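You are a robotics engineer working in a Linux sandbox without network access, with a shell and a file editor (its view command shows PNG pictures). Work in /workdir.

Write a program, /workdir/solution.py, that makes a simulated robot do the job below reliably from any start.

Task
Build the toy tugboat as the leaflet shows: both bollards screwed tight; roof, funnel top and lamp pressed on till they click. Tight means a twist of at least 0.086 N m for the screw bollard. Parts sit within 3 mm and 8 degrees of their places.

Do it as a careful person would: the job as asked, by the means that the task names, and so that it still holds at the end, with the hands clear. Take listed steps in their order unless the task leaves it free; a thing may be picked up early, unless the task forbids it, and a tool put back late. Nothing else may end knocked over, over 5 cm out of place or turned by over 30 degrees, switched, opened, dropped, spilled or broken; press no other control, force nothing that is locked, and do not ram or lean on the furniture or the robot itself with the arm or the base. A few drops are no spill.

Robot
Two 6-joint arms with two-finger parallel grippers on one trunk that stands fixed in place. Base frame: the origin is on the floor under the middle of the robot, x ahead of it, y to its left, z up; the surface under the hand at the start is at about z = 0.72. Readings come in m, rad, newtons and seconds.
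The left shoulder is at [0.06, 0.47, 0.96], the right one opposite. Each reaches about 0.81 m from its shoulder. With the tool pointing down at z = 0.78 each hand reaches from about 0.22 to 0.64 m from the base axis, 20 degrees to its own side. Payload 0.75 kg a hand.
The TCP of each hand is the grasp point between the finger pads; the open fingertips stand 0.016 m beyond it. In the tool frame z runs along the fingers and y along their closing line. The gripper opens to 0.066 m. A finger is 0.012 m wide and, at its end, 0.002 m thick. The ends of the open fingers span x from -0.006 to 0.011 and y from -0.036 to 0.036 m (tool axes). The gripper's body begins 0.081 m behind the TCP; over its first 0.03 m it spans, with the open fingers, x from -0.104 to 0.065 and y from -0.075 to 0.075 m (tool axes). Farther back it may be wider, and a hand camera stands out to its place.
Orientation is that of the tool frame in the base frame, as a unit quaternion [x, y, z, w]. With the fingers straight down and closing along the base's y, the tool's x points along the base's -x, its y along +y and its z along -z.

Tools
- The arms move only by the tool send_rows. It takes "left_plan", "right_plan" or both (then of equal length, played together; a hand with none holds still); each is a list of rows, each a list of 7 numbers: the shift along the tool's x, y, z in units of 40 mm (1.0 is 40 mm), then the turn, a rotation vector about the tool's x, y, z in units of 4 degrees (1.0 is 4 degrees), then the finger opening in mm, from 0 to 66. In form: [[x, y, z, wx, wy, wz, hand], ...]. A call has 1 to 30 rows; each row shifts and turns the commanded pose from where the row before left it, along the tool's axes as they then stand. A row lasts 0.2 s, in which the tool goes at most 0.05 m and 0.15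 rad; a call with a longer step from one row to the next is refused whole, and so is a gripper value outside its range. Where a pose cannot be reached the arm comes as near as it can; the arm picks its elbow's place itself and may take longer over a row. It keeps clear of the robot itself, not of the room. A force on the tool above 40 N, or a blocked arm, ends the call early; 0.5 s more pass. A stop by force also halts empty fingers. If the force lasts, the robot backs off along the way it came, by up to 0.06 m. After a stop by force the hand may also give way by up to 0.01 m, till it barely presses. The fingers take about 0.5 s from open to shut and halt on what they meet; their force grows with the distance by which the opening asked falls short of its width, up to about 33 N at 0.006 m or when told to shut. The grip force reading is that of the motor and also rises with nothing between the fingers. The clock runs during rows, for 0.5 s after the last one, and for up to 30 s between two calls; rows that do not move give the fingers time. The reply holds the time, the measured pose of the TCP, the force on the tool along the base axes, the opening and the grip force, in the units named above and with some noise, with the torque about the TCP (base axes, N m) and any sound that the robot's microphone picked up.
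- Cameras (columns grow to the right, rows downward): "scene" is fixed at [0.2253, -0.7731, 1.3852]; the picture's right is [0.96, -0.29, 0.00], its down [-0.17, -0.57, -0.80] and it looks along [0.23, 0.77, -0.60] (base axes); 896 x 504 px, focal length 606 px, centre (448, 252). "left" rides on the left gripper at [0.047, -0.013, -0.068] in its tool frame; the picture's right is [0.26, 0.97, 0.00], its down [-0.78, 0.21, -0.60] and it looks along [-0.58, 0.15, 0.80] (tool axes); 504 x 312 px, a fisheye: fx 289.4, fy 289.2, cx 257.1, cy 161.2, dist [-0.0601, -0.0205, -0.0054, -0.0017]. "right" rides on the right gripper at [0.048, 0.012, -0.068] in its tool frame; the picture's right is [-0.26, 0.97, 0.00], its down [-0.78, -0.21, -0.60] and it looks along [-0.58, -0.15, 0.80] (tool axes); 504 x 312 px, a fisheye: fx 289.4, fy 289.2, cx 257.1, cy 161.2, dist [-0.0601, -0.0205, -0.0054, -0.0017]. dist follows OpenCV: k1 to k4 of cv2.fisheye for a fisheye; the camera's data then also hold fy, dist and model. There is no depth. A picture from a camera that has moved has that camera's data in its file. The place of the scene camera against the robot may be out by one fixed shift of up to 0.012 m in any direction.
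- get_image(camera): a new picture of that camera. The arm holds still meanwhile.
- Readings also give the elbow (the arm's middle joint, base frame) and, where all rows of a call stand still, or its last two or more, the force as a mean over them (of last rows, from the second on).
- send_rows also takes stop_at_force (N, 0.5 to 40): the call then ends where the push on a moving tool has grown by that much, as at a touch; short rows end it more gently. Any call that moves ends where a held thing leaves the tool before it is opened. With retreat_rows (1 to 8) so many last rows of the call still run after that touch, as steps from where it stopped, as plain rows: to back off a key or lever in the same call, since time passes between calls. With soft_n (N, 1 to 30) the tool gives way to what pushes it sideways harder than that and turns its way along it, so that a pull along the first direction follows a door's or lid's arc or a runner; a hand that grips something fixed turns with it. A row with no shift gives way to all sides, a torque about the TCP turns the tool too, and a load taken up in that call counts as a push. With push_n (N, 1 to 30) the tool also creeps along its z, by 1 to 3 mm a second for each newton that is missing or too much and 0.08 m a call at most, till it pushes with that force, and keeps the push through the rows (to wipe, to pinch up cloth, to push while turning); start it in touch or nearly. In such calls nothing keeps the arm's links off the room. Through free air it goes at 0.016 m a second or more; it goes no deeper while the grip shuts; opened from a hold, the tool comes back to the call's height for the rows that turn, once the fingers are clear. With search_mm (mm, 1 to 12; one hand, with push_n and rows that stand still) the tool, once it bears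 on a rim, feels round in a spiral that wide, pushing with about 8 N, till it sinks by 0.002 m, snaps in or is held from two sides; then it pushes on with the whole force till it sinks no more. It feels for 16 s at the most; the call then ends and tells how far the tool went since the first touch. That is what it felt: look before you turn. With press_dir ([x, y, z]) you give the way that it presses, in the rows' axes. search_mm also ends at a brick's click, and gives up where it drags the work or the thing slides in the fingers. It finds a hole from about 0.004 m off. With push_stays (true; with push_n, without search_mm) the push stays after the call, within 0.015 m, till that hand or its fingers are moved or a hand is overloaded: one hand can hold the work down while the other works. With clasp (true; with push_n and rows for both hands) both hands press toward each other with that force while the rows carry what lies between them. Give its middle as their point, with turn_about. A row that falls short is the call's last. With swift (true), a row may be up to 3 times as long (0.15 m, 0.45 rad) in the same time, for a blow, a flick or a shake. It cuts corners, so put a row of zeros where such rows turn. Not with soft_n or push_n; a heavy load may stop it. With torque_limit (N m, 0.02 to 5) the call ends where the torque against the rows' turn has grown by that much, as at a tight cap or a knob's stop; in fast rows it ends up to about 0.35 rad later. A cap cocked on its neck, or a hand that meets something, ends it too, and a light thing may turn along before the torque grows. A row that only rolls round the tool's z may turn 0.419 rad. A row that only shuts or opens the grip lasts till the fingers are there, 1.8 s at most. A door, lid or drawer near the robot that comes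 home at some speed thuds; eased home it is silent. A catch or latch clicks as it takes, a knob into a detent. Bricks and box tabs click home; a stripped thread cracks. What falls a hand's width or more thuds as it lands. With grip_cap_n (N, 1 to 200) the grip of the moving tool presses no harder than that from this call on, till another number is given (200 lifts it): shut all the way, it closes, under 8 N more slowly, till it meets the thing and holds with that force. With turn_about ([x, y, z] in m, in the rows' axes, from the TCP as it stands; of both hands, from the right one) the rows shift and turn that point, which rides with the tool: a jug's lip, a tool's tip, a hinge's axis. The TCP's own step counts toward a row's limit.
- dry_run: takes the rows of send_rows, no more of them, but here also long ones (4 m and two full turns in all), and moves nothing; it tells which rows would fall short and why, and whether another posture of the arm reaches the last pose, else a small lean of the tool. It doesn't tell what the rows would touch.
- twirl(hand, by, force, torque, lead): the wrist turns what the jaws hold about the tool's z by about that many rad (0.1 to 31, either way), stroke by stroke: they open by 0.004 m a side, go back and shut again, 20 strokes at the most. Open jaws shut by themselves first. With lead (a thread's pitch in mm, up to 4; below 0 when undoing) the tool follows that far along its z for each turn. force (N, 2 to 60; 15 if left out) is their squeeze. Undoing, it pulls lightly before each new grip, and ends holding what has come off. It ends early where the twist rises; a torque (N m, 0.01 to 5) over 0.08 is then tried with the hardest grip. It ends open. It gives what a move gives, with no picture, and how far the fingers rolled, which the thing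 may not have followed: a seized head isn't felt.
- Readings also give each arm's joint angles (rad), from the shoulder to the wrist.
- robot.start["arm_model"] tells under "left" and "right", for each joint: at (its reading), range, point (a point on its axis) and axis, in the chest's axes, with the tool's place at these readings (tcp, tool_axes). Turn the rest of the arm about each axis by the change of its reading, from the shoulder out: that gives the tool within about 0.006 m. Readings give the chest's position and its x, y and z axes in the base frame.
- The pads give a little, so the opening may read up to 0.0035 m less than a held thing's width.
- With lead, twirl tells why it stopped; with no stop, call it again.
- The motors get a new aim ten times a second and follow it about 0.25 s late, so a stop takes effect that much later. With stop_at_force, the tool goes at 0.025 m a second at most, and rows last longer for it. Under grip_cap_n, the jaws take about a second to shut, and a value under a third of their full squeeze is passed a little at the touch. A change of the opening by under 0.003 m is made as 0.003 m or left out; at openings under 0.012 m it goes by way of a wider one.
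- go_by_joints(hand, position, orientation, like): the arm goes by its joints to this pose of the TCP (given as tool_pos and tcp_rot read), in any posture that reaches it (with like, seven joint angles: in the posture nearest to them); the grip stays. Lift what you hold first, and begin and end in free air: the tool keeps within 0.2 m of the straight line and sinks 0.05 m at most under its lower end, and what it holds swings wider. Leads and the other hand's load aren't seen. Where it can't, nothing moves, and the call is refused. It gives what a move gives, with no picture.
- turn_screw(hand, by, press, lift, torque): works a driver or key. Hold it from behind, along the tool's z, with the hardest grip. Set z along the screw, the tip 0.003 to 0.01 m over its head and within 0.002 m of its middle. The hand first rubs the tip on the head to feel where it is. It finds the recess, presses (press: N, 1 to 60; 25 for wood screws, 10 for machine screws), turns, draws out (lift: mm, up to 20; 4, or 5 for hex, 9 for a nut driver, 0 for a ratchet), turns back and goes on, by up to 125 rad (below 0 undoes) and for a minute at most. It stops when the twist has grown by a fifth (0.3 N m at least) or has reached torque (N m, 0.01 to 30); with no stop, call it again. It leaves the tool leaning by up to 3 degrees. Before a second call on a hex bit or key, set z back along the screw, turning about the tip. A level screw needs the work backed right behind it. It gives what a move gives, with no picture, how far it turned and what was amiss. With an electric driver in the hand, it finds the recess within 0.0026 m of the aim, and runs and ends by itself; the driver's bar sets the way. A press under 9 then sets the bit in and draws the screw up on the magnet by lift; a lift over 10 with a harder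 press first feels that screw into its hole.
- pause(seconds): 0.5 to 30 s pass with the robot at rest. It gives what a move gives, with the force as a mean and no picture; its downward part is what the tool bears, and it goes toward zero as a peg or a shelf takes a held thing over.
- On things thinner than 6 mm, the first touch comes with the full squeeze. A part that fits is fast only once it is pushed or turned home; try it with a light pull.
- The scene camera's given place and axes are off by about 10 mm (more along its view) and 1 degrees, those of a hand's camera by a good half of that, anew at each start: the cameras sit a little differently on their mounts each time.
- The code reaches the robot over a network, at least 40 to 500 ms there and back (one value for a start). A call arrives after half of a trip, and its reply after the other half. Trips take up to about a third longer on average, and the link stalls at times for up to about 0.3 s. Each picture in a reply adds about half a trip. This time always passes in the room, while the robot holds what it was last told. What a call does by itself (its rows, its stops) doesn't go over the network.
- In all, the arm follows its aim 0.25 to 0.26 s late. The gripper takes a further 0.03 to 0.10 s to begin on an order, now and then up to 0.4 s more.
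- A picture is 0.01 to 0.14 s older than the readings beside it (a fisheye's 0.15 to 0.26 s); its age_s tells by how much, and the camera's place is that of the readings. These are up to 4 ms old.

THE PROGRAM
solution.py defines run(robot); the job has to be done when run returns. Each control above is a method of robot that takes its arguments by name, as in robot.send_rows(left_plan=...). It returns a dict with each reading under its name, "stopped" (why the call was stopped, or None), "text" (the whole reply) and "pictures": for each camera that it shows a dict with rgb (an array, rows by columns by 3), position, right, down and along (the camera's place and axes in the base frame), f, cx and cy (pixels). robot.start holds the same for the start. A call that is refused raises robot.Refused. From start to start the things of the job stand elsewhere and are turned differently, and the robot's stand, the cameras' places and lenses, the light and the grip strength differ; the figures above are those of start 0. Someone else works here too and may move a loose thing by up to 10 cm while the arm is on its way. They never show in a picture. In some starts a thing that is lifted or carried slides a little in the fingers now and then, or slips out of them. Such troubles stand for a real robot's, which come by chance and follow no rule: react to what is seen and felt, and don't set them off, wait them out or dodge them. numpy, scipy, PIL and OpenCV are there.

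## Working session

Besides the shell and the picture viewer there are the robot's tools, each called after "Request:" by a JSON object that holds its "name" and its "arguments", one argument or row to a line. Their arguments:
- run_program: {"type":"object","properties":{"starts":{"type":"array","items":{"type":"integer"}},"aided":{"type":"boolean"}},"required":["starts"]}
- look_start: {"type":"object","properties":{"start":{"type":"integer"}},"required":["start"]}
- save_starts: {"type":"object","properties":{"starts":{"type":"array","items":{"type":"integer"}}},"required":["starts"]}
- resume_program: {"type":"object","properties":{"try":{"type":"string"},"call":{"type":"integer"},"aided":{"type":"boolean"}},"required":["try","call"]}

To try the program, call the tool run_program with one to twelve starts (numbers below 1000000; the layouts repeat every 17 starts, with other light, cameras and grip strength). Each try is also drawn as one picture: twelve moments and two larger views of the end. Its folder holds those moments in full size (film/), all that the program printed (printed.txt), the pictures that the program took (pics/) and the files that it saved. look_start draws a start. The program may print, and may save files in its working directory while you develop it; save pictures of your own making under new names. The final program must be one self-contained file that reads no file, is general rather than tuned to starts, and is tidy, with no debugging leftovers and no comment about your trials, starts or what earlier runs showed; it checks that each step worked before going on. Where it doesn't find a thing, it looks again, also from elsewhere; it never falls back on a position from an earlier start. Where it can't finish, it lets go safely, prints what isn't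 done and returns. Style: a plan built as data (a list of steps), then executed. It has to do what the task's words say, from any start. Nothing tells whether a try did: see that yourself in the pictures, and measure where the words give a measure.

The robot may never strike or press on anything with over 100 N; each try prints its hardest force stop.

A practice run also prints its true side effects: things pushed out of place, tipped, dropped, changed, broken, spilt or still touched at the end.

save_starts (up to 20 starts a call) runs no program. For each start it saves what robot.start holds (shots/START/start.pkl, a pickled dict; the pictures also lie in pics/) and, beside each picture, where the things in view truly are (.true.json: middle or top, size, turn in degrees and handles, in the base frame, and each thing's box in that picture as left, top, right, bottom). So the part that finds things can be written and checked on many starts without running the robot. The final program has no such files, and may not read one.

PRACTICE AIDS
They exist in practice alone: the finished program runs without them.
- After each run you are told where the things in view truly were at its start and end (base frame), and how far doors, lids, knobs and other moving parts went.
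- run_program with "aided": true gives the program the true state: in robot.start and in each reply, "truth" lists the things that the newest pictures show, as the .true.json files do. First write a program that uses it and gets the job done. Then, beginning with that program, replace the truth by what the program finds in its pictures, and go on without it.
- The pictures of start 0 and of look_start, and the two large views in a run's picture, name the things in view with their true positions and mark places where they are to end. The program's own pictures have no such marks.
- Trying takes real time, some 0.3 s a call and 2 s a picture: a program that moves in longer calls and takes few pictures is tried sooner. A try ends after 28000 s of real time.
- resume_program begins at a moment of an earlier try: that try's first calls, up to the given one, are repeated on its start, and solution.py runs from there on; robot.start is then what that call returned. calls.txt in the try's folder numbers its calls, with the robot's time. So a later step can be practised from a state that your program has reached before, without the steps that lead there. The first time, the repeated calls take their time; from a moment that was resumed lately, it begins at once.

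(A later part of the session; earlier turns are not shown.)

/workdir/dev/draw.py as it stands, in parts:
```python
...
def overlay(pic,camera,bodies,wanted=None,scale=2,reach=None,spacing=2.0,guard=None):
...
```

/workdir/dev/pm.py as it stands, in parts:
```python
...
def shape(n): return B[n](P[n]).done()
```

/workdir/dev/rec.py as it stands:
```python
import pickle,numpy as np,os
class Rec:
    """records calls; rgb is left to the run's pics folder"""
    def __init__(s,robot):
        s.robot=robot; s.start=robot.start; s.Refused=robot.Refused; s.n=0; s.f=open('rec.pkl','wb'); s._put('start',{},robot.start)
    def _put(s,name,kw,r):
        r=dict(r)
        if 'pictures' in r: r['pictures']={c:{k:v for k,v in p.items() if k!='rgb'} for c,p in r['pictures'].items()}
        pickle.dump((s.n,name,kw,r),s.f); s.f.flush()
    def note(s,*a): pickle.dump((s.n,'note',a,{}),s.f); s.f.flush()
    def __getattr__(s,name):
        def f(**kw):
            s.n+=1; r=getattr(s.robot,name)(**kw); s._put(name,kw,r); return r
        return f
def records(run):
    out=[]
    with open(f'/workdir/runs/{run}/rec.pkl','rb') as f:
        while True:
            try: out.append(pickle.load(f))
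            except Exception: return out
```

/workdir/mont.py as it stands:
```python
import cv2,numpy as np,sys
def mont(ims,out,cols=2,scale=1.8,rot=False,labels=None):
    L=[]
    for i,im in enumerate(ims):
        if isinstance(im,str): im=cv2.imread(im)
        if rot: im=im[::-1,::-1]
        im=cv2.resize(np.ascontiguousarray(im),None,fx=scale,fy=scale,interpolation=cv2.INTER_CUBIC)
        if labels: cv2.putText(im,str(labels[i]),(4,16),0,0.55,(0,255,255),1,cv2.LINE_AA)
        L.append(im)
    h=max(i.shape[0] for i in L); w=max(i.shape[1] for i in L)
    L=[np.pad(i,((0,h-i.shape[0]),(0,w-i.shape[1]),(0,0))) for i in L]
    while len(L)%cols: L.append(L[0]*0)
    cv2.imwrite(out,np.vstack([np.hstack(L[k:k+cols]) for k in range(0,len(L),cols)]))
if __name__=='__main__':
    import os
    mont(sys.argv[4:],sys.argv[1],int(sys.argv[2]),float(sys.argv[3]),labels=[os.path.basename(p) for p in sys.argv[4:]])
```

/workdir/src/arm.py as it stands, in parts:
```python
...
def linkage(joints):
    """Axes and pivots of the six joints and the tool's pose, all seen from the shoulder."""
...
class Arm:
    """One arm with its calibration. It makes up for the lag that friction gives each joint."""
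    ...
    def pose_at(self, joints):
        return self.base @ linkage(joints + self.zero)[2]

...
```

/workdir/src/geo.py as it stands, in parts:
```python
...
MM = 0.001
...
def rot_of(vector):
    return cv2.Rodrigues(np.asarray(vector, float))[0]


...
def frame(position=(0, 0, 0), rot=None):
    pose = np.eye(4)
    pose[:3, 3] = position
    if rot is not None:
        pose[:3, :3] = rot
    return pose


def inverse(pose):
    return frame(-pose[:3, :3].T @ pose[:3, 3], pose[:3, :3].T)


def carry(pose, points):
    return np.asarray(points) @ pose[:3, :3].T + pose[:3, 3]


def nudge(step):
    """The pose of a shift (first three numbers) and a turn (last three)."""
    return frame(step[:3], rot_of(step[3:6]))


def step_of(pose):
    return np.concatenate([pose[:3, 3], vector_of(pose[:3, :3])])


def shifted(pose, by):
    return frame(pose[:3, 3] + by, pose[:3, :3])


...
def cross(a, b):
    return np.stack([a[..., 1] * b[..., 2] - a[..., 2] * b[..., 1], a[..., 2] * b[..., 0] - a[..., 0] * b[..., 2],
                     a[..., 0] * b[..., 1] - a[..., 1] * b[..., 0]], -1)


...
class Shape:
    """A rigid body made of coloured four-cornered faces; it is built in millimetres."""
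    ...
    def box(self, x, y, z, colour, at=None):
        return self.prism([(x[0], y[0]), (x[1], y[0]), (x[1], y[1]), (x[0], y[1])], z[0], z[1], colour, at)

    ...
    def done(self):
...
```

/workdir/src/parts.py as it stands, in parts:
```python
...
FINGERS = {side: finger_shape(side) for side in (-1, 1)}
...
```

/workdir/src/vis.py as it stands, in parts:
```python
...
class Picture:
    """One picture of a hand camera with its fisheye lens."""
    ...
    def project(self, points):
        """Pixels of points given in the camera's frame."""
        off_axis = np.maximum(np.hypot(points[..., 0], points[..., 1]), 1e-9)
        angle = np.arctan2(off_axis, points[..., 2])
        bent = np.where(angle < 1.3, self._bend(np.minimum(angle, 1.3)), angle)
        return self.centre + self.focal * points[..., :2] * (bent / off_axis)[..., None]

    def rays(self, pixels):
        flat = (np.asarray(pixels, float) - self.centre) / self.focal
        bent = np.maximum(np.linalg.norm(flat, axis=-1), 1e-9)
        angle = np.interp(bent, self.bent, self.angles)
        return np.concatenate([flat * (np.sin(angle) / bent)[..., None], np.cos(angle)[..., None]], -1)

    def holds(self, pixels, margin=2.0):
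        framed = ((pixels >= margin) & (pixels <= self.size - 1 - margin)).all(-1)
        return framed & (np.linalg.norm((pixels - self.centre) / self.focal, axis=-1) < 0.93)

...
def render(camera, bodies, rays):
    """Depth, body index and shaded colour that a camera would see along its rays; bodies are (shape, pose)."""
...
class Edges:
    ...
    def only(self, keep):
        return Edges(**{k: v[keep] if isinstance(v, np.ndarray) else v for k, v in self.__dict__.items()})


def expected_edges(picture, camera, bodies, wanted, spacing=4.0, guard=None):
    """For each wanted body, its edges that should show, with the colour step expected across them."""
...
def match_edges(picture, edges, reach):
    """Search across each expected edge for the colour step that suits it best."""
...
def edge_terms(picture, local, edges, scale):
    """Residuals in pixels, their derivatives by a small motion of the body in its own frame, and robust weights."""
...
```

View /workdir/v/a.png

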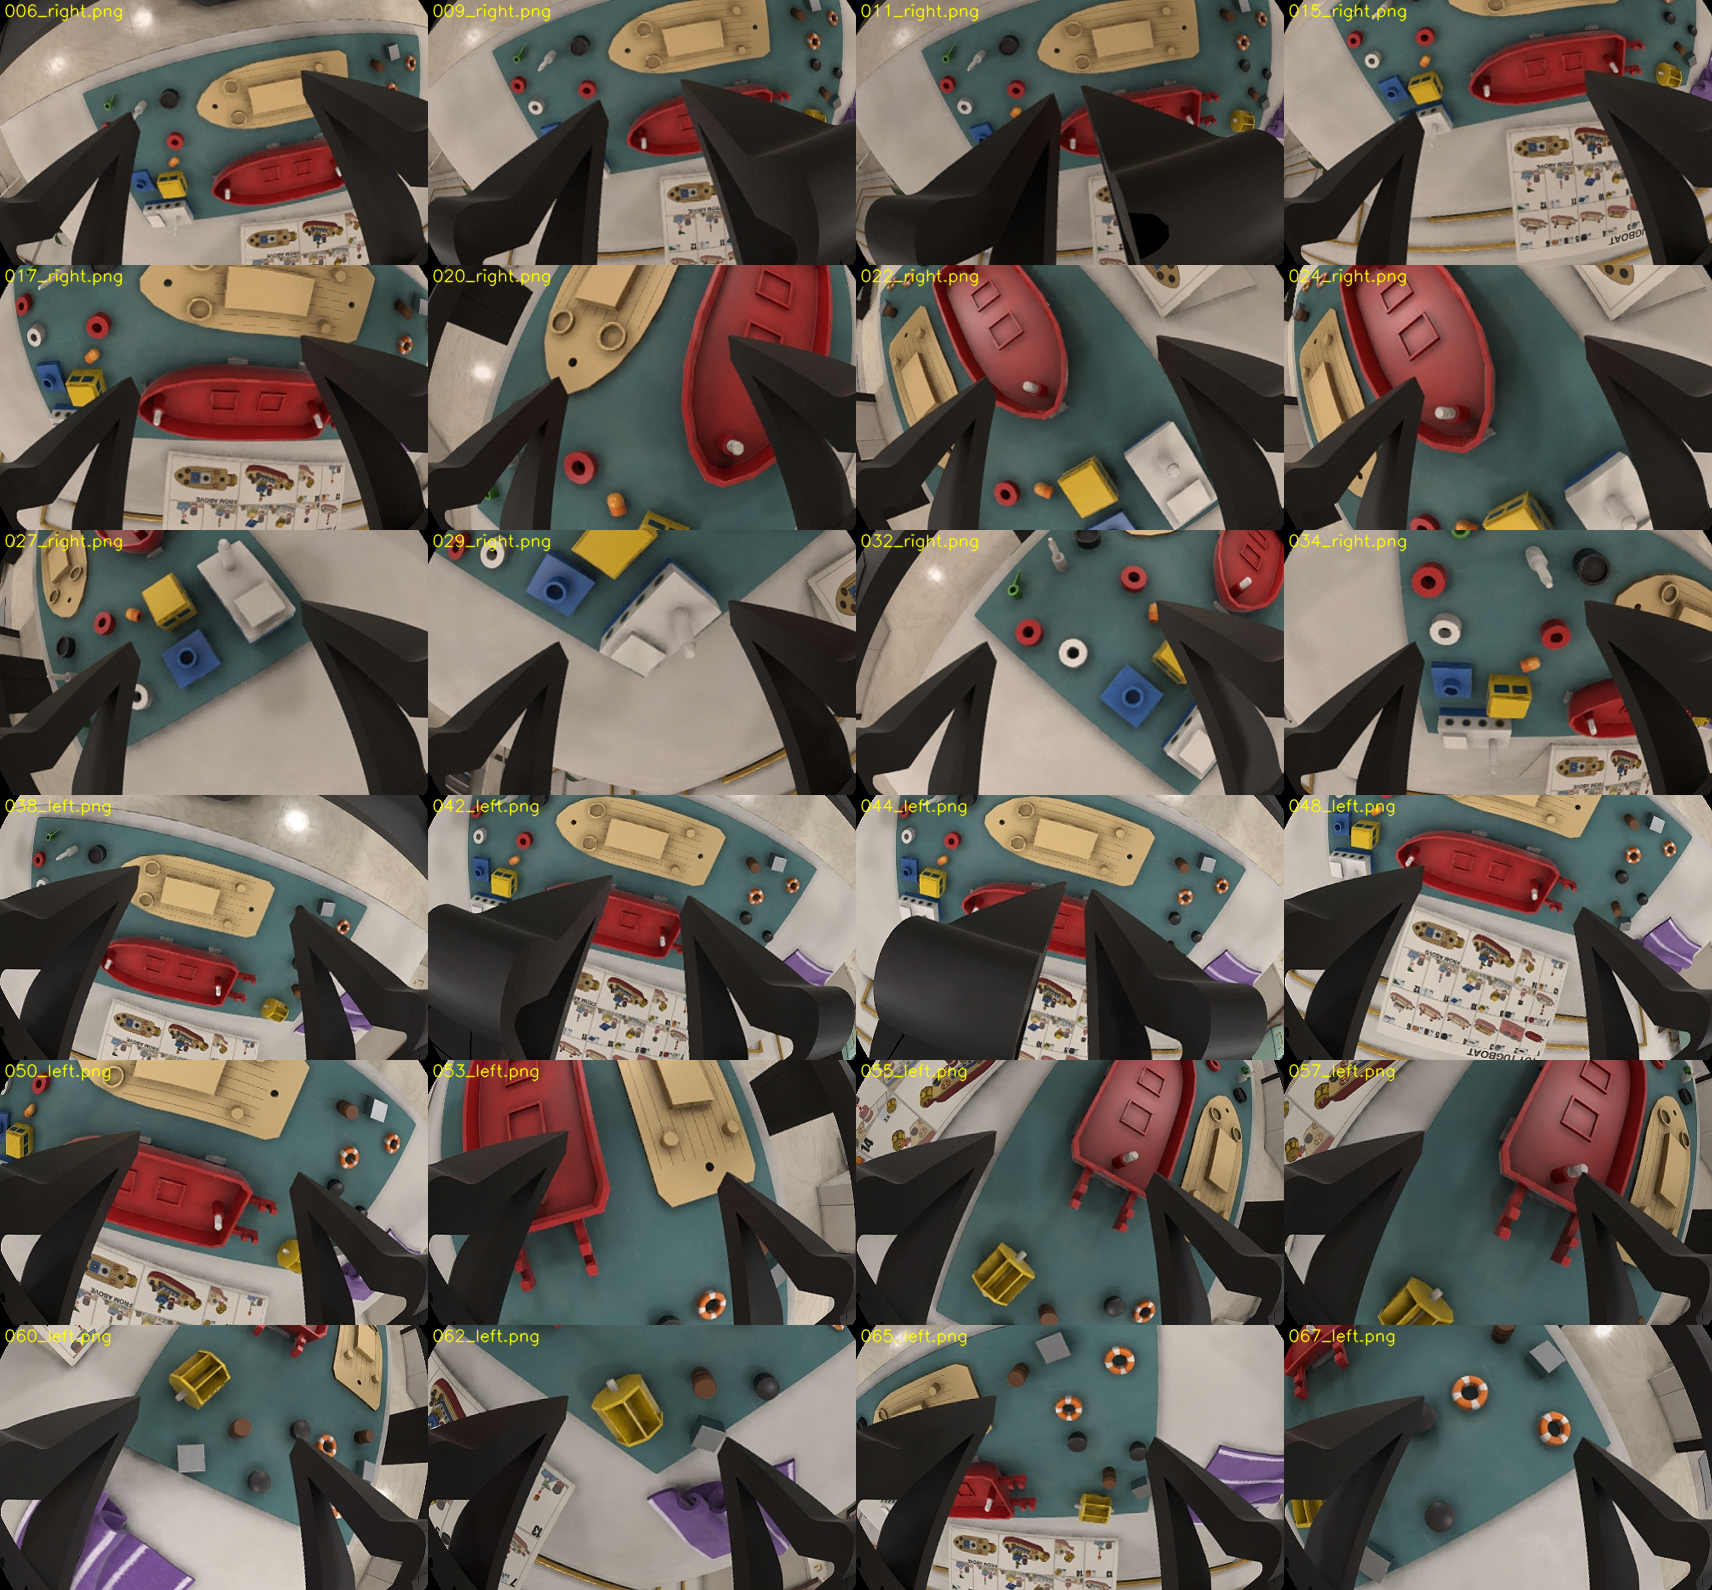

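Request:
{"name": "run_program", "arguments": {
  "starts": [0,1,2,5,6,7,10,11,12,15],
  "aided": true
}}

```text
start 0: the program ran to its end; ended at 83 s after 57 calls; force stops 0; side effects: none; picture: runs/011_start0/film.png
truly, at the start (base frame, m): ballast weight middle [0.657, 0.278, 0.738], turned -46.0 degrees; ballast weight middle [0.437, 0.101, 0.738], turned 76.0 degrees; toy tug deck middle [0.405, -0.065, 0.737], turned -89.0 degrees; toy tug cabin middle [0.643, -0.291, 0.771], turned 94.0 degrees; wheelhouse middle [0.535, -0.27, 0.746], turned -88.0 degrees; red funnel ring middle [0.399, -0.253, 0.735], turned 101.0 degrees; white funnel ring middle [0.462, -0.255, 0.735], turned 86.0 degrees; red funnel ring middle [0.614, -0.373, 0.735], turned -7.0 degrees; toy mast middle [0.375, -0.292, 0.761], turned -83.0 degrees; pennant middle [0.366, -0.332, 0.737], turned 140.0 degrees; life ring middle [0.408, 0.252, 0.733], turned -85.0 degrees; toy barrel middle [0.519, 0.124, 0.742], turned -102.0 degrees; life ring middle [0.47, 0.157, 0.733], turned 39.0 degrees; toy barrel middle [0.37, 0.118, 0.742], turned -95.0 degrees; paddle wheel middle [0.61, 0.18, 0.751], turned -76.0 degrees; screw bollard middle [0.475, 0.266, 0.738], turned 16.0 degrees
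truly, at the end (base frame, m): ballast weight middle [0.657, 0.278, 0.738], turned -46.0 degrees; ballast weight middle [0.437, 0.101, 0.738], turned 76.0 degrees; toy tug deck middle [0.405, -0.065, 0.737], turned -89.0 degrees; toy tug cabin middle [0.643, -0.291, 0.771], turned 94.0 degrees; wheelhouse middle [0.535, -0.27, 0.746], turned -88.0 degrees; red funnel ring middle [0.399, -0.253, 0.735], turned 101.0 degrees; white funnel ring middle [0.462, -0.255, 0.735], turned 86.0 degrees; red funnel ring middle [0.614, -0.373, 0.735], turned -7.0 degrees; toy mast middle [0.375, -0.292, 0.761], turned -83.0 degrees; pennant middle [0.366, -0.332, 0.737], turned 140.0 degrees; life ring middle [0.408, 0.252, 0.733], turned -85.0 degrees; toy barrel middle [0.519, 0.124, 0.742], turned -102.0 degrees; life ring middle [0.47, 0.157, 0.733], turned 39.0 degrees; toy barrel middle [0.37, 0.118, 0.742], turned -95.0 degrees; paddle wheel middle [0.61, 0.18, 0.751], turned -76.0 degrees; screw bollard middle [0.475, 0.266, 0.738], turned 16.0 degrees

start 1: the program ran to its end; ended at 75 s after 56 calls; force stops 0; side effects: none; picture: runs/011_start1/film.png
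truly, at the start (base frame, m): ballast weight middle [0.569, 0.376, 0.738], turned 92.0 degrees; ballast weight middle [0.345, 0.267, 0.738], turned 82.0 degrees; toy tug deck middle [0.355, 0.035, 0.737], turned -89.0 degrees; toy tug cabin middle [0.582, -0.277, 0.771], turned 68.0 degrees; wheelhouse middle [0.485, -0.17, 0.746], turned -88.0 degrees; red funnel ring middle [0.389, -0.212, 0.735], turned -137.0 degrees; white funnel ring middle [0.287, -0.132, 0.735], turned -12.0 degrees; red funnel ring middle [0.374, -0.286, 0.735], turned 46.0 degrees; toy mast middle [0.325, -0.192, 0.761], turned -83.0 degrees; pennant middle [0.594, -0.143, 0.737], turned -27.0 degrees; life ring middle [0.356, 0.377, 0.733], turned -117.0 degrees; toy barrel middle [0.523, 0.228, 0.742], turned -24.0 degrees; life ring middle [0.411, 0.339, 0.733], turned -21.0 degrees; toy barrel middle [0.3, 0.311, 0.742], turned -54.0 degrees; paddle wheel middle [0.487, 0.299, 0.751], turned -34.0 degrees; screw bollard middle [0.285, 0.38, 0.738], turned -15.0 degrees
truly, at the end (base frame, m): ballast weight middle [0.569, 0.376, 0.738], turned 92.0 degrees; ballast weight middle [0.345, 0.267, 0.738], turned 82.0 degrees; toy tug deck middle [0.355, 0.035, 0.737], turned -89.0 degrees; toy tug cabin middle [0.582, -0.277, 0.771], turned 68.0 degrees; wheelhouse middle [0.485, -0.17, 0.746], turned -88.0 degrees; red funnel ring middle [0.389, -0.212, 0.735], turned -137.0 degrees; white funnel ring middle [0.287, -0.132, 0.735], turned -12.0 degrees; red funnel ring middle [0.374, -0.286, 0.735], turned 46.0 degrees; toy mast middle [0.325, -0.192, 0.761], turned -83.0 degrees; pennant middle [0.594, -0.143, 0.737], turned -27.0 degrees; life ring middle [0.356, 0.377, 0.733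], turned -117.0 degrees; toy barrel middle [0.523, 0.228, 0.742], turned -24.0 degrees; life ring middle [0.411, 0.339, 0.733], turned -21.0 degrees; toy barrel middle [0.3, 0.311, 0.742], turned -54.0 degrees; paddle wheel middle [0.487, 0.299, 0.751], turned -34.0 degrees; screw bollard middle [0.285, 0.38, 0.738], turned -15.0 degrees

start 2: the program ran to its end; ended at 73 s after 56 calls; force stops 0; side effects: none; picture: runs/011_start2/film.png
truly, at the start (base frame, m): ballast weight middle [0.56, 0.228, 0.738], turned -50.0 degrees; ballast weight middle [0.505, 0.298, 0.738], turned 143.0 degrees; toy tug deck middle [0.305, 0.085, 0.737], turned -89.0 degrees; toy tug cabin middle [0.534, -0.188, 0.771], turned -126.0 degrees; wheelhouse middle [0.564, -0.022, 0.746], turned -97.0 degrees; red funnel ring middle [0.464, -0.098, 0.735], turned 79.0 degrees; white funnel ring middle [0.377, -0.206, 0.735], turned -84.0 degrees; red funnel ring middle [0.297, -0.239, 0.735], turned -114.0 degrees; toy mast middle [0.275, -0.142, 0.761], turned -83.0 degrees; pennant middle [0.232, -0.257, 0.737], turned 94.0 degrees; life ring middle [0.512, 0.426, 0.733], turned 161.0 degrees; toy barrel middle [0.427, 0.288, 0.742], turned -32.0 degrees; life ring middle [0.261, 0.328, 0.733], turned -161.0 degrees; toy barrel middle [0.443, 0.333, 0.742], turned 110.0 degrees; paddle wheel middle [0.342, 0.297, 0.751], turned 179.0 degrees; screw bollard middle [0.335, 0.426, 0.738], turned 132.0 degrees
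truly, at the end (base frame, m): ballast weight middle [0.56, 0.228, 0.738], turned -50.0 degrees; ballast weight middle [0.505, 0.298, 0.738], turned 143.0 degrees; toy tug deck middle [0.305, 0.085, 0.737], turned -89.0 degrees; red funnel ring middle [0.464, -0.098, 0.735], turned 79.0 degrees; white funnel ring middle [0.377, -0.206, 0.735], turned -84.0 degrees; red funnel ring middle [0.297, -0.239, 0.735], turned -114.0 degrees; toy mast middle [0.275, -0.142, 0.761], turned -83.0 degrees; pennant middle [0.232, -0.257, 0.737], turned 94.0 degrees; life ring middle [0.512, 0.426, 0.733], turned 161.0 degrees; toy barrel middle [0.427, 0.288, 0.742], turned -32.0 degrees; life ring middle [0.261, 0.328, 0.733], turned -161.0 degrees; toy barrel middle [0.443, 0.333, 0.742], turned 110.0 degrees; paddle wheel middle [0.342, 0.297, 0.751], turned 179.0 degrees; screw bollard middle [0.335, 0.426, 0.738], turned 132.0 degrees; screw bollard middle [0.326, 0.362, 0.738], turned -93.0 degrees; wheelhouse roof middle [0.435, -0.21, 0.739], turned -89.0 degrees

start 5: the program ran to its end; ended at 75 s after 56 calls; force stops 0; side effects: none; picture: runs/011_start5/film.png
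truly, at the start (base frame, m): ballast weight middle [0.552, -0.019, 0.738], turned 179.0 degrees; ballast weight middle [0.388, 0.139, 0.738], turned 5.0 degrees; toy tug deck middle [0.305, -0.115, 0.737], turned -89.0 degrees; toy tug cabin middle [0.538, -0.407, 0.771], turned 121.0 degrees; wheelhouse middle [0.435, -0.32, 0.746], turned -88.0 degrees; red funnel ring middle [0.548, -0.299, 0.735], turned -75.0 degrees; white funnel ring middle [0.355, -0.429, 0.735], turned -89.0 degrees; red funnel ring middle [0.391, -0.373, 0.735], turned -99.0 degrees; toy mast middle [0.275, -0.342, 0.761], turned -83.0 degrees; pennant middle [0.338, -0.339, 0.737], turned 134.0 degrees; life ring middle [0.405, 0.199, 0.733], turned -137.0 degrees; toy barrel middle [0.344, 0.109, 0.742], turned 0.0 degrees; life ring middle [0.28, 0.127, 0.733], turned -83.0 degrees; toy barrel middle [0.27, 0.068, 0.742], turned -95.0 degrees; paddle wheel middle [0.525, 0.165, 0.751], turned -89.0 degrees; screw bollard middle [0.501, 0.22, 0.738], turned 5.0 degrees
truly, at the end (base frame, m): ballast weight middle [0.552, -0.019, 0.738], turned 179.0 degrees; ballast weight middle [0.388, 0.139, 0.738], turned 5.0 degrees; toy tug deck middle [0.305, -0.115, 0.737], turned -89.0 degrees; toy tug cabin middle [0.538, -0.407, 0.771], turned 121.0 degrees; wheelhouse middle [0.435, -0.32, 0.746], turned -88.0 degrees; red funnel ring middle [0.548, -0.299, 0.735], turned -75.0 degrees; white funnel ring middle [0.355, -0.429, 0.735], turned -89.0 degrees; red funnel ring middle [0.391, -0.373, 0.735], turned -99.0 degrees; toy mast middle [0.275, -0.342, 0.761], turned -83.0 degrees; pennant middle [0.338, -0.339, 0.737], turned 134.0 degrees; life ring middle [0.405, 0.199, 0.733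], turned -137.0 degrees; toy barrel middle [0.344, 0.109, 0.742], turned 0.0 degrees; life ring middle [0.28, 0.127, 0.733], turned -83.0 degrees; toy barrel middle [0.27, 0.068, 0.742], turned -95.0 degrees; paddle wheel middle [0.525, 0.165, 0.751], turned -89.0 degrees; screw bollard middle [0.501, 0.22, 0.738], turned 5.0 degrees

start 6: the program ran to its end; ended at 82 s after 56 calls; force stops 0; side effects: none; picture: runs/011_start6/film.png
truly, at the start (base frame, m): ballast weight middle [0.439, 0.4, 0.738], turned -72.0 degrees; ballast weight middle [0.494, 0.351, 0.738], turned 28.0 degrees; toy tug deck middle [0.355, 0.085, 0.737], turned -89.0 degrees; toy tug cabin middle [0.604, -0.178, 0.771], turned 75.0 degrees; wheelhouse middle [0.316, -0.208, 0.746], turned 53.0 degrees; red funnel ring middle [0.603, 0.049, 0.735], turned 18.0 degrees; white funnel ring middle [0.422, -0.245, 0.735], turned 5.0 degrees; red funnel ring middle [0.418, -0.161, 0.735], turned -124.0 degrees; toy mast middle [0.325, -0.142, 0.761], turned -83.0 degrees; pennant middle [0.31, -0.073, 0.737], turned -3.0 degrees; life ring middle [0.33, 0.395, 0.733], turned -91.0 degrees; toy barrel middle [0.38, 0.268, 0.742], turned -95.0 degrees; life ring middle [0.344, 0.335, 0.733], turned 62.0 degrees; toy barrel middle [0.297, 0.308, 0.742], turned -17.0 degrees; paddle wheel middle [0.55, 0.337, 0.751], turned 1.0 degrees; screw bollard middle [0.611, 0.42, 0.738], turned 32.0 degrees
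truly, at the end (base frame, m): ballast weight middle [0.439, 0.4, 0.738], turned -72.0 degrees; ballast weight middle [0.494, 0.351, 0.738], turned 28.0 degrees; toy tug deck middle [0.355, 0.085, 0.737], turned -89.0 degrees; wheelhouse middle [0.316, -0.208, 0.746], turned 53.0 degrees; white funnel ring middle [0.422, -0.245, 0.735], turned 5.0 degrees; red funnel ring middle [0.418, -0.161, 0.735], turned -124.0 degrees; toy mast middle [0.325, -0.142, 0.761], turned -83.0 degrees; pennant middle [0.31, -0.073, 0.737], turned -3.0 degrees; life ring middle [0.33, 0.395, 0.733], turned -91.0 degrees; toy barrel middle [0.38, 0.268, 0.742], turned -95.0 degrees; life ring middle [0.344, 0.335, 0.733], turned 62.0 degrees; toy barrel middle [0.297, 0.308, 0.742], turned -17.0 degrees; paddle wheel middle [0.55, 0.337, 0.751], turned 1.0 degrees; screw bollard middle [0.611, 0.42, 0.738], turned 32.0 degrees; screw bollard middle [0.426, 0.309, 0.738], turned -109.0 degrees; wheelhouse roof middle [0.485, -0.21, 0.739], turned -89.0 degrees

start 7: the program ran to its end; ended at 92 s after 56 calls; force stops 0; side effects: none; picture: runs/011_start7/film.png
truly, at the start (base frame, m): ballast weight middle [0.466, 0.221, 0.738], turned 65.0 degrees; ballast weight middle [0.435, 0.125, 0.738], turned -84.0 degrees; toy tug deck middle [0.275, -0.079, 0.737], turned 101.0 degrees; toy tug cabin middle [0.525, -0.38, 0.771], turned -88.0 degrees; wheelhouse middle [0.457, -0.326, 0.746], turned -90.0 degrees; red funnel ring middle [0.352, -0.284, 0.735], turned -163.0 degrees; white funnel ring middle [0.373, -0.446, 0.735], turned -74.0 degrees; red funnel ring middle [0.322, -0.347, 0.735], turned -39.0 degrees; toy mast middle [0.275, -0.342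, 0.761], turned -83.0 degrees; pennant middle [0.239, -0.386, 0.737], turned 65.0 degrees; life ring middle [0.28, 0.195, 0.733], turned -91.0 degrees; toy barrel middle [0.517, 0.078, 0.742], turned -145.0 degrees; life ring middle [0.401, 0.189, 0.733], turned -163.0 degrees; toy barrel middle [0.334, 0.096, 0.742], turned 125.0 degrees; paddle wheel middle [0.54, 0.158, 0.751], turned 172.0 degrees; screw bollard middle [0.341, 0.21, 0.738], turned -74.0 degrees
truly, at the end (base frame, m): ballast weight middle [0.466, 0.221, 0.738], turned 65.0 degrees; ballast weight middle [0.435, 0.125, 0.738], turned -84.0 degrees; toy tug deck middle [0.275, -0.079, 0.737], turned 101.0 degrees; toy tug cabin middle [0.525, -0.38, 0.771], turned -88.0 degrees; wheelhouse middle [0.457, -0.326, 0.746], turned -90.0 degrees; red funnel ring middle [0.352, -0.284, 0.735], turned -163.0 degrees; white funnel ring middle [0.373, -0.446, 0.735], turned -74.0 degrees; red funnel ring middle [0.322, -0.347, 0.735], turned -39.0 degrees; toy mast middle [0.275, -0.342, 0.761], turned -83.0 degrees; pennant middle [0.239, -0.386, 0.737], turned 65.0 degrees; life ring middle [0.28, 0.195, 0.733], turned -91.0 degrees; toy barrel middle [0.517, 0.078, 0.742], turned -145.0 degrees; life ring middle [0.401, 0.189, 0.733], turned -163.0 degrees; toy barrel middle [0.334, 0.096, 0.742], turned 125.0 degrees; paddle wheel middle [0.54, 0.158, 0.751], turned 172.0 degrees; screw bollard middle [0.341, 0.21, 0.738], turned -74.0 degrees

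start 10: the program ran to its end; ended at 90 s after 56 calls; force stops 0; side effects: none; picture: runs/011_start10/film.png
truly, at the start (base frame, m): ballast weight middle [0.529, 0.327, 0.738], turned -29.0 degrees; ballast weight middle [0.505, 0.247, 0.738], turned 137.0 degrees; toy tug deck middle [0.355, -0.015, 0.737], turned -89.0 degrees; toy tug cabin middle [0.594, -0.317, 0.771], turned -179.0 degrees; wheelhouse middle [0.498, -0.233, 0.746], turned 177.0 degrees; red funnel ring middle [0.358, -0.339, 0.735], turned -160.0 degrees; white funnel ring middle [0.302, -0.335, 0.735], turned -101.0 degrees; red funnel ring middle [0.35, -0.19, 0.735], turned -86.0 degrees; toy mast middle [0.325, -0.242, 0.761], turned -83.0 degrees; pennant middle [0.607, -0.215, 0.737], turned -107.0 degrees; life ring middle [0.318, 0.302, 0.733], turned 19.0 degrees; toy barrel middle [0.343, 0.185, 0.742], turned -160.0 degrees; life ring middle [0.314, 0.241, 0.733], turned 145.0 degrees; toy barrel middle [0.415, 0.152, 0.742], turned 10.0 degrees; paddle wheel middle [0.584, 0.201, 0.751], turned -162.0 degrees; screw bollard middle [0.42, 0.32, 0.738], turned -117.0 degrees
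truly, at the end (base frame, m): ballast weight middle [0.529, 0.327, 0.738], turned -29.0 degrees; ballast weight middle [0.505, 0.247, 0.738], turned 137.0 degrees; toy tug deck middle [0.355, -0.015, 0.737], turned -89.0 degrees; toy tug cabin middle [0.594, -0.317, 0.771], turned -179.0 degrees; wheelhouse middle [0.498, -0.233, 0.746], turned 177.0 degrees; red funnel ring middle [0.358, -0.339, 0.735], turned -160.0 degrees; white funnel ring middle [0.302, -0.335, 0.735], turned -101.0 degrees; red funnel ring middle [0.35, -0.19, 0.735], turned -86.0 degrees; toy mast middle [0.325, -0.242, 0.761], turned -83.0 degrees; pennant middle [0.607, -0.215, 0.737], turned -107.0 degrees; life ring middle [0.318, 0.302, 0.733], turned 19.0 degrees; toy barrel middle [0.343, 0.185, 0.742], turned -160.0 degrees; life ring middle [0.314, 0.241, 0.733], turned 145.0 degrees; toy barrel middle [0.415, 0.152, 0.742], turned 10.0 degrees; paddle wheel middle [0.584, 0.201, 0.751], turned -162.0 degrees; screw bollard middle [0.42, 0.32, 0.738], turned -117.0 degrees

start 11: the program ran to its end; ended at 83 s after 56 calls; force stops 0; side effects: none; picture: runs/011_start11/film.png
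truly, at the start (base frame, m): ballast weight middle [0.367, 0.206, 0.738], turned -95.0 degrees; ballast weight middle [0.578, 0.1, 0.738], turned 26.0 degrees; toy tug deck middle [0.355, -0.115, 0.737], turned -89.0 degrees; toy tug cabin middle [0.589, -0.344, 0.771], turned -143.0 degrees; wheelhouse middle [0.616, -0.15, 0.746], turned 96.0 degrees; red funnel ring middle [0.405, -0.305, 0.735], turned -86.0 degrees; white funnel ring middle [0.381, -0.377, 0.735], turned 148.0 degrees; red funnel ring middle [0.485, -0.323, 0.735], turned 24.0 degrees; toy mast middle [0.325, -0.342, 0.761], turned -83.0 degrees; pennant middle [0.455, -0.438, 0.737], turned -170.0 degrees; life ring middle [0.317, 0.19, 0.733], turned 34.0 degrees; toy barrel middle [0.448, 0.075, 0.742], turned -6.0 degrees; life ring middle [0.501, 0.128, 0.733], turned 56.0 degrees; toy barrel middle [0.358, 0.057, 0.742], turned -173.0 degrees; paddle wheel middle [0.575, 0.165, 0.751], turned -89.0 degrees; screw bollard middle [0.41, 0.195, 0.738], turned -93.0 degrees
truly, at the end (base frame, m): ballast weight middle [0.367, 0.206, 0.738], turned -95.0 degrees; ballast weight middle [0.578, 0.1, 0.738], turned 26.0 degrees; toy tug deck middle [0.355, -0.115, 0.737], turned -89.0 degrees; toy tug cabin middle [0.589, -0.344, 0.771], turned -143.0 degrees; wheelhouse middle [0.616, -0.15, 0.746], turned 96.0 degrees; red funnel ring middle [0.405, -0.305, 0.735], turned -86.0 degrees; white funnel ring middle [0.381, -0.377, 0.735], turned 148.0 degrees; red funnel ring middle [0.485, -0.323, 0.735], turned 24.0 degrees; toy mast middle [0.325, -0.342, 0.761], turned -83.0 degrees; pennant middle [0.455, -0.438, 0.737], turned -170.0 degrees; life ring middle [0.317, 0.19, 0.733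], turned 34.0 degrees; toy barrel middle [0.448, 0.075, 0.742], turned -6.0 degrees; life ring middle [0.501, 0.128, 0.733], turned 56.0 degrees; toy barrel middle [0.358, 0.057, 0.742], turned -173.0 degrees; paddle wheel middle [0.575, 0.165, 0.751], turned -89.0 degrees; screw bollard middle [0.41, 0.195, 0.738], turned -93.0 degrees

start 12: the program ran to its end; ended at 73 s after 57 calls; force stops 0; side effects: none; picture: runs/011_start12/film.png
truly, at the start (base frame, m): ballast weight middle [0.583, 0.328, 0.738], turned 35.0 degrees; ballast weight middle [0.597, 0.194, 0.738], turned 165.0 degrees; toy tug deck middle [0.405, -0.015, 0.737], turned -89.0 degrees; toy tug cabin middle [0.66, -0.298, 0.771], turned 9.0 degrees; wheelhouse middle [0.377, -0.192, 0.746], turned 6.0 degrees; red funnel ring middle [0.437, -0.22, 0.735], turned -82.0 degrees; white funnel ring middle [0.455, -0.329, 0.735], turned -89.0 degrees; red funnel ring middle [0.455, -0.267, 0.735], turned -95.0 degrees; toy mast middle [0.375, -0.242, 0.761], turned -83.0 degrees; pennant middle [0.378, -0.288, 0.737], turned 0.0 degrees; life ring middle [0.393, 0.318, 0.733], turned -174.0 degrees; toy barrel middle [0.55, 0.18, 0.742], turned 100.0 degrees; life ring middle [0.35, 0.262, 0.733], turned -70.0 degrees; toy barrel middle [0.474, 0.167, 0.742], turned 50.0 degrees; paddle wheel middle [0.41, 0.174, 0.751], turned -176.0 degrees; screw bollard middle [0.512, 0.3, 0.738], turned -44.0 degrees
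truly, at the end (base frame, m): ballast weight middle [0.583, 0.328, 0.738], turned 35.0 degrees; ballast weight middle [0.597, 0.194, 0.738], turned 165.0 degrees; toy tug deck middle [0.405, -0.015, 0.737], turned -89.0 degrees; toy tug cabin middle [0.66, -0.298, 0.771], turned 9.0 degrees; wheelhouse middle [0.377, -0.192, 0.746], turned 6.0 degrees; red funnel ring middle [0.437, -0.22, 0.735], turned -82.0 degrees; red funnel ring middle [0.455, -0.267, 0.735], turned -95.0 degrees; toy mast middle [0.375, -0.242, 0.761], turned -83.0 degrees; pennant middle [0.378, -0.288, 0.737], turned 0.0 degrees; life ring middle [0.393, 0.318, 0.733], turned -174.0 degrees; toy barrel middle [0.55, 0.18, 0.742], turned 100.0 degrees; life ring middle [0.35, 0.262, 0.733], turned -70.0 degrees; toy barrel middle [0.474, 0.167, 0.742], turned 50.0 degrees; paddle wheel middle [0.41, 0.174, 0.751], turned -176.0 degrees; screw bollard middle [0.512, 0.3, 0.738], turned -44.0 degrees; screw bollard middle [0.499, 0.222, 0.738], turned 131.0 degrees

start 15: the program ran to its end; ended at 94 s after 57 calls; force stops 0; side effects: none; picture: runs/011_start15/film.png
truly, at the start (base frame, m): ballast weight middle [0.55, 0.322, 0.738], turned -166.0 degrees; ballast weight middle [0.407, 0.245, 0.738], turned 120.0 degrees; toy tug deck middle [0.305, -0.015, 0.737], turned -89.0 degrees; toy tug cabin middle [0.494, -0.349, 0.771], turned -120.0 degrees; wheelhouse middle [0.447, -0.205, 0.746], turned 61.0 degrees; red funnel ring middle [0.256, -0.322, 0.735], turned -162.0 degrees; white funnel ring middle [0.367, -0.347, 0.735], turned -133.0 degrees; red funnel ring middle [0.549, 0.001, 0.735], turned 110.0 degrees; toy mast middle [0.275, -0.242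, 0.761], turned -83.0 degrees; pennant middle [0.361, -0.279, 0.737], turned -66.0 degrees; life ring middle [0.319, 0.316, 0.733], turned 165.0 degrees; toy barrel middle [0.427, 0.197, 0.742], turned 118.0 degrees; life ring middle [0.262, 0.216, 0.733], turned 175.0 degrees; toy barrel middle [0.378, 0.196, 0.742], turned 76.0 degrees; paddle wheel middle [0.525, 0.265, 0.751], turned -89.0 degrees; screw bollard middle [0.385, 0.313, 0.738], turned -92.0 degrees
truly, at the end (base frame, m): ballast weight middle [0.55, 0.322, 0.738], turned -166.0 degrees; ballast weight middle [0.407, 0.245, 0.738], turned 120.0 degrees; toy tug deck middle [0.305, -0.015, 0.737], turned -89.0 degrees; toy tug cabin middle [0.494, -0.349, 0.771], turned -120.0 degrees; wheelhouse middle [0.447, -0.205, 0.746], turned 61.0 degrees; red funnel ring middle [0.256, -0.322, 0.735], turned -162.0 degrees; white funnel ring middle [0.367, -0.347, 0.735], turned -133.0 degrees; red funnel ring middle [0.549, 0.001, 0.735], turned 110.0 degrees; toy mast middle [0.275, -0.242, 0.761], turned -83.0 degrees; pennant middle [0.361, -0.279, 0.737], turned -66.0 degrees; life ring middle [0.319, 0.316, 0.733], turned 165.0 degrees; toy barrel middle [0.427, 0.197, 0.742], turned 118.0 degrees; life ring middle [0.262, 0.216, 0.733], turned 175.0 degrees; toy barrel middle [0.378, 0.196, 0.742], turned 76.0 degrees; paddle wheel middle [0.525, 0.265, 0.751], turned -89.0 degrees; screw bollard middle [0.385, 0.313, 0.738], turned -92.0 degrees
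```

```bash
cd /workdir; cat > src/scene.py <<'E'
from space import *
from paints import *
# ---------------------------------------------------------------- what the cameras tell

FLAT = np.array([30 * MM, 30 * MM, 1e-6, 1e-6, 1e-6, 1.0])
SLACK = np.array([0.35 * MM] * 3 + [0.002] * 3)
ARM_SPREAD = np.array([0.01] * 3 + [0.03] * 3 + [0.001] + [0.03] * 5)
KNUCKLES = {side: Shape().box((-32, 29), sorted((side * 9, side * 45)), (-81, -39), "finger").done() for side in (-1, 1)}


class Part:
    def __init__(self, kind, pose):
        self.kind, self.shape, self.pose, self.fitted = kind, kind.shape, pose, False

    @property
    def middle(self):
        return carry(self.pose, self.shape.middle)


class Shot:
    """A picture with the joint angles at which it was taken."""

    def __init__(self, arm, picture):
        self.arm, self.picture, self.joints, self.opening = arm, picture, arm.joints.copy(), arm.opening
        self.slack, self.masks, self.odds = np.eye(4), None, None

    @property
    def camera(self):
        return self.arm.pose_at(self.joints) @ self.arm.mount @ self.slack

    def hand(self, shapes=FINGERS):
        tool = self.camera @ inverse(self.arm.mount)
        return [(shape, tool @ frame((0, side * self.opening / 2, 0))) for side, shape in shapes.items()]

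    def depths(self, bodies):
        """The distance to the bodies at every third pixel."""
        cells = np.stack(np.meshgrid(*(np.arange(1, size, 3) for size in self.picture.size)), -1)
        return render(self.camera, bodies, self.picture.rays(cells.reshape(-1, 2)))[0].reshape(cells.shape[:2])

    def guard(self, held=False):
        """The pixels that the hand may cover; a held part is seen up to the very fingers."""
        if self.masks is None:
            masks = [np.isfinite(self.depths(self.hand(shapes))).repeat(3, 0).repeat(3, 1) for shapes in (KNUCKLES, FINGERS)]
            self.masks = [cv2.dilate(mask.astype(np.uint8), np.ones((9, 9))) > 0 for mask in (masks[0] | masks[1], masks[0])]
        return self.masks[held]

    def paints(self):
        if self.odds is None:
            self.odds = paint_odds(self.picture.soft)
        return self.odds

    def shows(self, point):
        seen = carry(inverse(self.camera), point)
        pixel = self.picture.project(seen)
        return seen[2] > 0 and self.picture.holds(pixel, 8) and not self.guard()[int(pixel[1]), int(pixel[0])]

    def edges(self, parts, wanted, reach, spacing=3.0, held=False):
        bodies = [(part.shape, part.pose) for part in parts] + self.hand()
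        found = expected_edges(self.picture, self.camera, bodies, [parts.index(part) for part in wanted], spacing, self.guard(held))
        return [(part, match_edges(self.picture, edges, reach)) for part, edges in zip(wanted, found) if len(edges.depth)]


def in_frame(terms, pose, target):
    """Turn derivatives by a motion in the frame `pose` into those by a motion in the frame `target`."""
    local = inverse(target) @ pose
    shift = terms[:, :3] @ local[:3, :3].T
    return np.hstack([shift, terms[:, 3:] @ local[:3, :3].T + cross(local[:3, 3], shift)])


def find_mount(arm, shots):
    """Work out how the camera sits on the hand from the outlines of the fingers."""
    shifts = (np.array(list(np.ndindex(15, 15, 15))) - 7) * 2 * MM
    score, arm.mount = np.zeros(len(shifts)), arm.nominal_mount

    def outlines(shot):
        fingers = [(shape, frame((0, side * shot.opening / 2, 0))) for side, shape in FINGERS.items()]
        found = expected_edges(shot.picture, arm.mount, fingers, (0, 1), 3.0)
        return [(inverse(arm.mount) @ pose, edges.only(edges.border)) for (_, pose), edges in zip(fingers, found)]

    for shot in shots:
        grey = np.log(shot.picture.soft.max(2) + 5)
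        bright = cv2.GaussianBlur(np.clip(grey, *np.percentile(grey, (20, 50))), (0, 0), 1.5)
        for _, edges in outlines(shot):
            edges = edges.only((edges.points[:, 2] > -0.025) & (np.arange(len(edges.depth)) % 2 == 0))
            for way in (-1, 1):
                points = shot.picture.rays(edges.pixels + way * 6 * edges.normals) * edges.depth[:, None]
                cell = np.clip(shot.picture.project(points - shifts[:, None]).astype(int), 0, shot.picture.size - 1)
                score += way * bright[cell[..., 1], cell[..., 0]] @ np.sign(edges.step[:, 0])
    arm.mount = arm.nominal_mount @ frame(shifts[score.argmax()])
    prior = np.diag(np.repeat([0.01, 0.015], 3) ** -2.0)
    for reach in (12, 8, 6, 4, 3, 2, 2):
        normal, pull, fits = prior.copy(), prior @ step_of(inverse(arm.nominal_mount) @ arm.mount), []
        for shot in shots:
            for local, edges in outlines(shot):
                miss, slope, weight = edge_terms(shot.picture, local, match_edges(shot.picture, edges, reach), max(0.6, 0.35 * reach))
                slope = -in_frame(slope, local, np.eye(4))
                normal, pull = normal + slope.T @ (slope * weight[:, None]), pull + slope.T @ (weight * miss)
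                fits.extend((np.abs(miss) < 0.8) & (weight > 0))
        arm.mount = arm.mount @ nudge(-np.linalg.solve(normal, pull))
    return np.mean(fits)


def calibrate(shots, parts, loose, reaches):
    """Adjust the arms, the pictures and the loose parts together till the parts' edges fit all pictures."""
    arms = list(dict.fromkeys(shot.arm for shot in shots))
    places, size = {}, 0
    for thing, count in [(arm, 12) for arm in arms] + [(thing, 6) for thing in shots + loose]:
        places[thing], size = np.arange(size, size + count), size + count
    for reach in reaches:
        found = [(shot, part, edges) for shot in shots for part, edges in shot.edges(parts, parts, reach, 4.0 + reach / 4)]
        for scale in (max(0.8, 0.6 * reach), max(0.6, 0.3 * reach)):
            spread, pull = np.zeros(size), np.zeros(size)
            for arm in arms:
                spread[places[arm]], pull[places[arm]] = ARM_SPREAD, np.append(step_of(inverse(arm.shoulder) @ arm.base), arm.zero)
            for shot in shots:
                spread[places[shot]], pull[places[shot]] = SLACK * max(1, reach / 6), step_of(shot.slack)
            for part in loose:
                spread[places[part]] = FLAT * (0.2, 0.2, 1, 1, 1, 0.2)
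            normal, pull, chains, fits = np.diag(spread ** -2), pull / spread ** 2, {}, {shot: [0] for shot in shots}
            for shot in shots:
                axes, pivots, _ = linkage(shot.joints + shot.arm.zero)
                joints = np.hstack([cross(pivots, axes), axes])
                chains[shot] = shot.camera, np.vstack([np.eye(6), joints]).T
            for shot, part, edges in found:
                camera, chain = chains[shot]
                miss, slope, weight = edge_terms(shot.picture, inverse(camera) @ part.pose, edges, scale)
                terms = [-in_frame(slope, part.pose, shot.arm.base) @ chain, -in_frame(slope, part.pose, camera)]
                index = [places[shot.arm], places[shot]]
                if part in loose:
                    terms.append(in_frame(slope, part.pose, frame(part.pose[:3, 3])))
                    index.append(places[part])
                terms, index, weight = np.hstack(terms), np.concatenate(index), weight / max(1, reach / 3) ** 2
                normal[np.ix_(index, index)] += terms.T @ (terms * weight[:, None])
                pull[index] += terms.T @ (weight * miss)
                fits[shot].extend((np.abs(miss) < 0.8) & (weight > 0))
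            step = -np.linalg.solve(normal, pull)
            for arm in arms:
                arm.base, arm.zero = arm.base @ nudge(step[places[arm][:6]]), arm.zero + step[places[arm][6:]]
            for shot in shots:
                shot.slack = shot.slack @ nudge(step[places[shot]])
            for part in loose:
                part.pose = frame(part.pose[:3, 3] + step[places[part][:3]], rot_of(step[places[part][3:]]) @ part.pose[:3, :3])
    return np.array([np.mean(fits[shot]) for shot in shots])


def fit(shots, parts, moving, spread, reaches, about=None, held=False):
    """Move some parts as one body till their edges fit the pictures; gives the share of edges that do, and their number."""
    about = frame(moving[0].middle) if about is None else about
    first, total, fits = [part.pose for part in moving], np.zeros(6), []
    for reach in reaches:
        found = [(shot, shot.camera, part, edges) for shot in shots for part, edges in shot.edges(parts, moving, reach, 2.0, held)]
        for scale in (max(0.8, 0.6 * reach), max(0.7, 0.4 * reach), max(0.6, 0.25 * reach)):
            normal, pull, fits = np.diag(spread ** -2.0), total / spread ** 2, []
            for shot, camera, part, edges in found:
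                miss, slope, weight = edge_terms(shot.picture, inverse(camera) @ part.pose, edges, scale)
                slope, weight = in_frame(slope, part.pose, shifted(about, about[:3, :3] @ total[:3])), weight / max(1, reach / 2)
                normal, pull = normal + slope.T @ (slope * weight[:, None]), pull + slope.T @ (weight * miss)
                fits.extend((np.abs(miss) < 0.9) & (weight > 0))
            total = total - np.linalg.solve(normal, pull)
            for part, pose in zip(moving, first):
                part.pose = about @ nudge(total) @ inverse(about) @ pose
    return np.sum(fits) / (len(fits) + 5), len(fits)
E
cat > src/paints.py <<'E'
from geo import *
def paint_odds(rgb): return None
E
cat > dev/data.py <<'E'
import sys; sys.path[:0]=['/workdir/src','/workdir/dev','/workdir']
from scene import *
from rec import records
from mont import mont
from draw import overlay
import glob,json,pickle,time
np.set_printoptions(linewidth=200,suppress=True,legacy='1.25',precision=2)
U=np.array([MM]*3+[np.pi/180]*3)
class L: pass
def load(run):
    R=records(run); link=L(); link.reply=R[0][3]
    arms={s:Arm(link,s) for s in('right','left')}
    files=sorted(f for f in glob.glob(f'/workdir/runs/{run}/pics/*.png') if '/000_' not in f)
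    shots=[]; k=0
    for n,name,kw,r in R:
        if name=='get_image': last=dict(r['pictures'][kw['camera']]); last['rgb']=cv2.imread(files[k])[:,:,::-1]; assert kw['camera'] in files[k]; k+=1
        if name=='note' and kw[0]=='pic':
            a=arms[kw[1]]; a.joints,a.opening=kw[3],kw[4]; s=Shot(a,Picture(last)); s.tag=kw[2]; s.file=files[k-1]; shots.append(s)
    T={}
    for n,name,kw,r in R:
        for t in r.get('truth',[]): T[t['name'],tuple(t['centre'])]=t
    return arms,shots,list(T.values())
RUNS=['010_start4']+[f'011_start{n}' for n in (0,1,2,5,6,7,10,11,12,15)]
def show(shots,parts,cols=3,scale=0.55,out='/workdir/v/a.png',**k):
    mont([overlay(s.picture,s.camera,[(p.shape,p.pose) for p in parts]+s.hand(),reach=2,**k) for s in shots],out,cols,scale,labels=[s.file[-13:] for s in shots])
E
cat > dev/t15.py <<'E'
from data import *
for run in RUNS:
    arms,shots,T=load(run); t=time.time()
    for a in arms.values():
        S=[s for s in shots if s.arm is a]
        q=find_mount(a,S[:4]); m=a.mount; q2=find_mount(a,S[1:3]+S[4:6]) 
        print(run,a.side,round(q,2),step_of(inverse(a.nominal_mount)@m)/U,round(q2,2),step_of(a.mount@inverse(m))/U)
print(time.time()-t,len(T),sorted(set(t['name'] for t in T)))
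E
cd dev; python3 t15.py
```

```text
010_start4 right 0.86 [ 0.69  0.35  5.08  0.14 -0.08 -0.09] 0.86 [-0.02  0.03  0.03  0.17 -0.    0.13]
010_start4 left 0.85 [-0.88  1.25 -0.8   0.2   0.97 -0.66] 0.83 [ 0.01  0.01 -0.02 -0.01  0.02  0.  ]
011_start0 right 0.87 [-2.34 -3.46 -8.18 -0.15  0.7   0.57] 0.84 [-0.02 -0.01  0.02  0.01 -0.01 -0.01]
011_start0 left 0.81 [  4.35  -0.6  -11.7   -0.27   0.24   0.14] 0.79 [-0.02 -0.   -0.02 -0.01 -0.01 -0.01]
011_start1 right 0.86 [-2.81 -0.62  2.85 -0.12  1.01 -0.02] 0.78 [ 0.01 -0.01 -0.03 -0.02 -0.01 -0.04]
011_start1 left 0.88 [ 0.52 -0.81  7.4  -0.11 -0.05  0.34] 0.85 [ 0.    0.   -0.01 -0.    0.   -0.  ]
011_start2 right 0.81 [-2.7   3.41 -7.96  0.15  0.6   0.14] 0.78 [-0.02 -0.   -0.03  0.   -0.02  0.01]
011_start2 left 0.85 [ 4.85 -2.18 -1.56  0.19 -0.58  0.43] 0.8 [ 0.02 -0.   -0.06  0.02 -0.02  0.02]
011_start5 right 0.88 [-1.17  1.25 -8.01  0.47 -0.3  -0.32] 0.84 [ 0.01  0.   -0.02 -0.    0.01 -0.01]
011_start5 left 0.8 [-3.9  -0.01  3.97 -0.15  0.14 -0.34] 0.78 [ 0.03 -0.01 -0.09 -0.01 -0.02  0.  ]
011_start6 right 0.75 [ 9.29 -0.61 -5.64 -0.09  0.4   0.09] 0.57 [-0.39 -0.34  0.92  0.4  -0.1   0.15]
011_start6 left 0.85 [ 1.8   1.47 -3.4   0.15 -0.77  0.19] 0.79 [-0.01  0.   -0.03  0.01 -0.02  0.02]
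011_start7 right 0.85 [ 1.9  -2.83 13.22  0.62 -0.17  0.34] 0.84 [-0.01  0.02 -0.02  0.02 -0.01  0.04]
011_start7 left 0.85 [ 1.6   5.48 -3.53 -0.17 -0.61 -0.2 ] 0.8 [-0.    0.01  0.01 -0.01 -0.01  0.  ]
011_start10 right 0.84 [ 3.06  0.7   4.69  0.3   0.11 -0.42] 0.76 [ 0.05  0.01 -0.1   0.03 -0.02 -0.04]
011_start10 left 0.81 [ 1.34  2.36 -6.42 -0.41 -0.15  0.02] 0.81 [-0.01 -0.    0.    0.    0.   -0.01]
011_start11 right 0.84 [ 1.76 -4.02  1.15 -0.18  0.23 -0.06] 0.8 [ 0.02  0.01  0.   -0.01  0.02 -0.02]
011_start11 left 0.79 [-2.7   4.28  6.25  0.21 -0.17 -0.22] 0.73 [-0.   -0.   -0.03 -0.01 -0.07  0.03]
011_start12 right 0.78 [-2.18  7.02  2.13 -0.61  0.1  -0.65] 0.73 [ 0.01  0.   -0.03 -0.01  0.   -0.01]
011_start12 left 0.83 [ 3.19  0.91 -2.47 -0.06  0.56  0.34] 0.81 [-0.01 -0.   -0.    0.   -0.    0.  ]
011_start15 right 0.84 [-3.57  2.93 -1.76 -0.2  -0.05 -0.42] 0.8 [-0.   -0.   -0.02 -0.02 -0.01 -0.02]
011_start15 left 0.79 [-2.17  5.48  1.37 -0.42 -0.43  0.36] 0.77 [-0.   -0.    0.    0.   -0.    0.01]
1.0417981147766113 17 ['ballast weight', 'life ring', 'paddle wheel', 'pennant', 'red funnel ring', 'screw bollard', 'toy barrel', 'toy mast', 'toy tug cabin', 'toy tug deck', 'wheelhouse', 'white funnel ring']
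```

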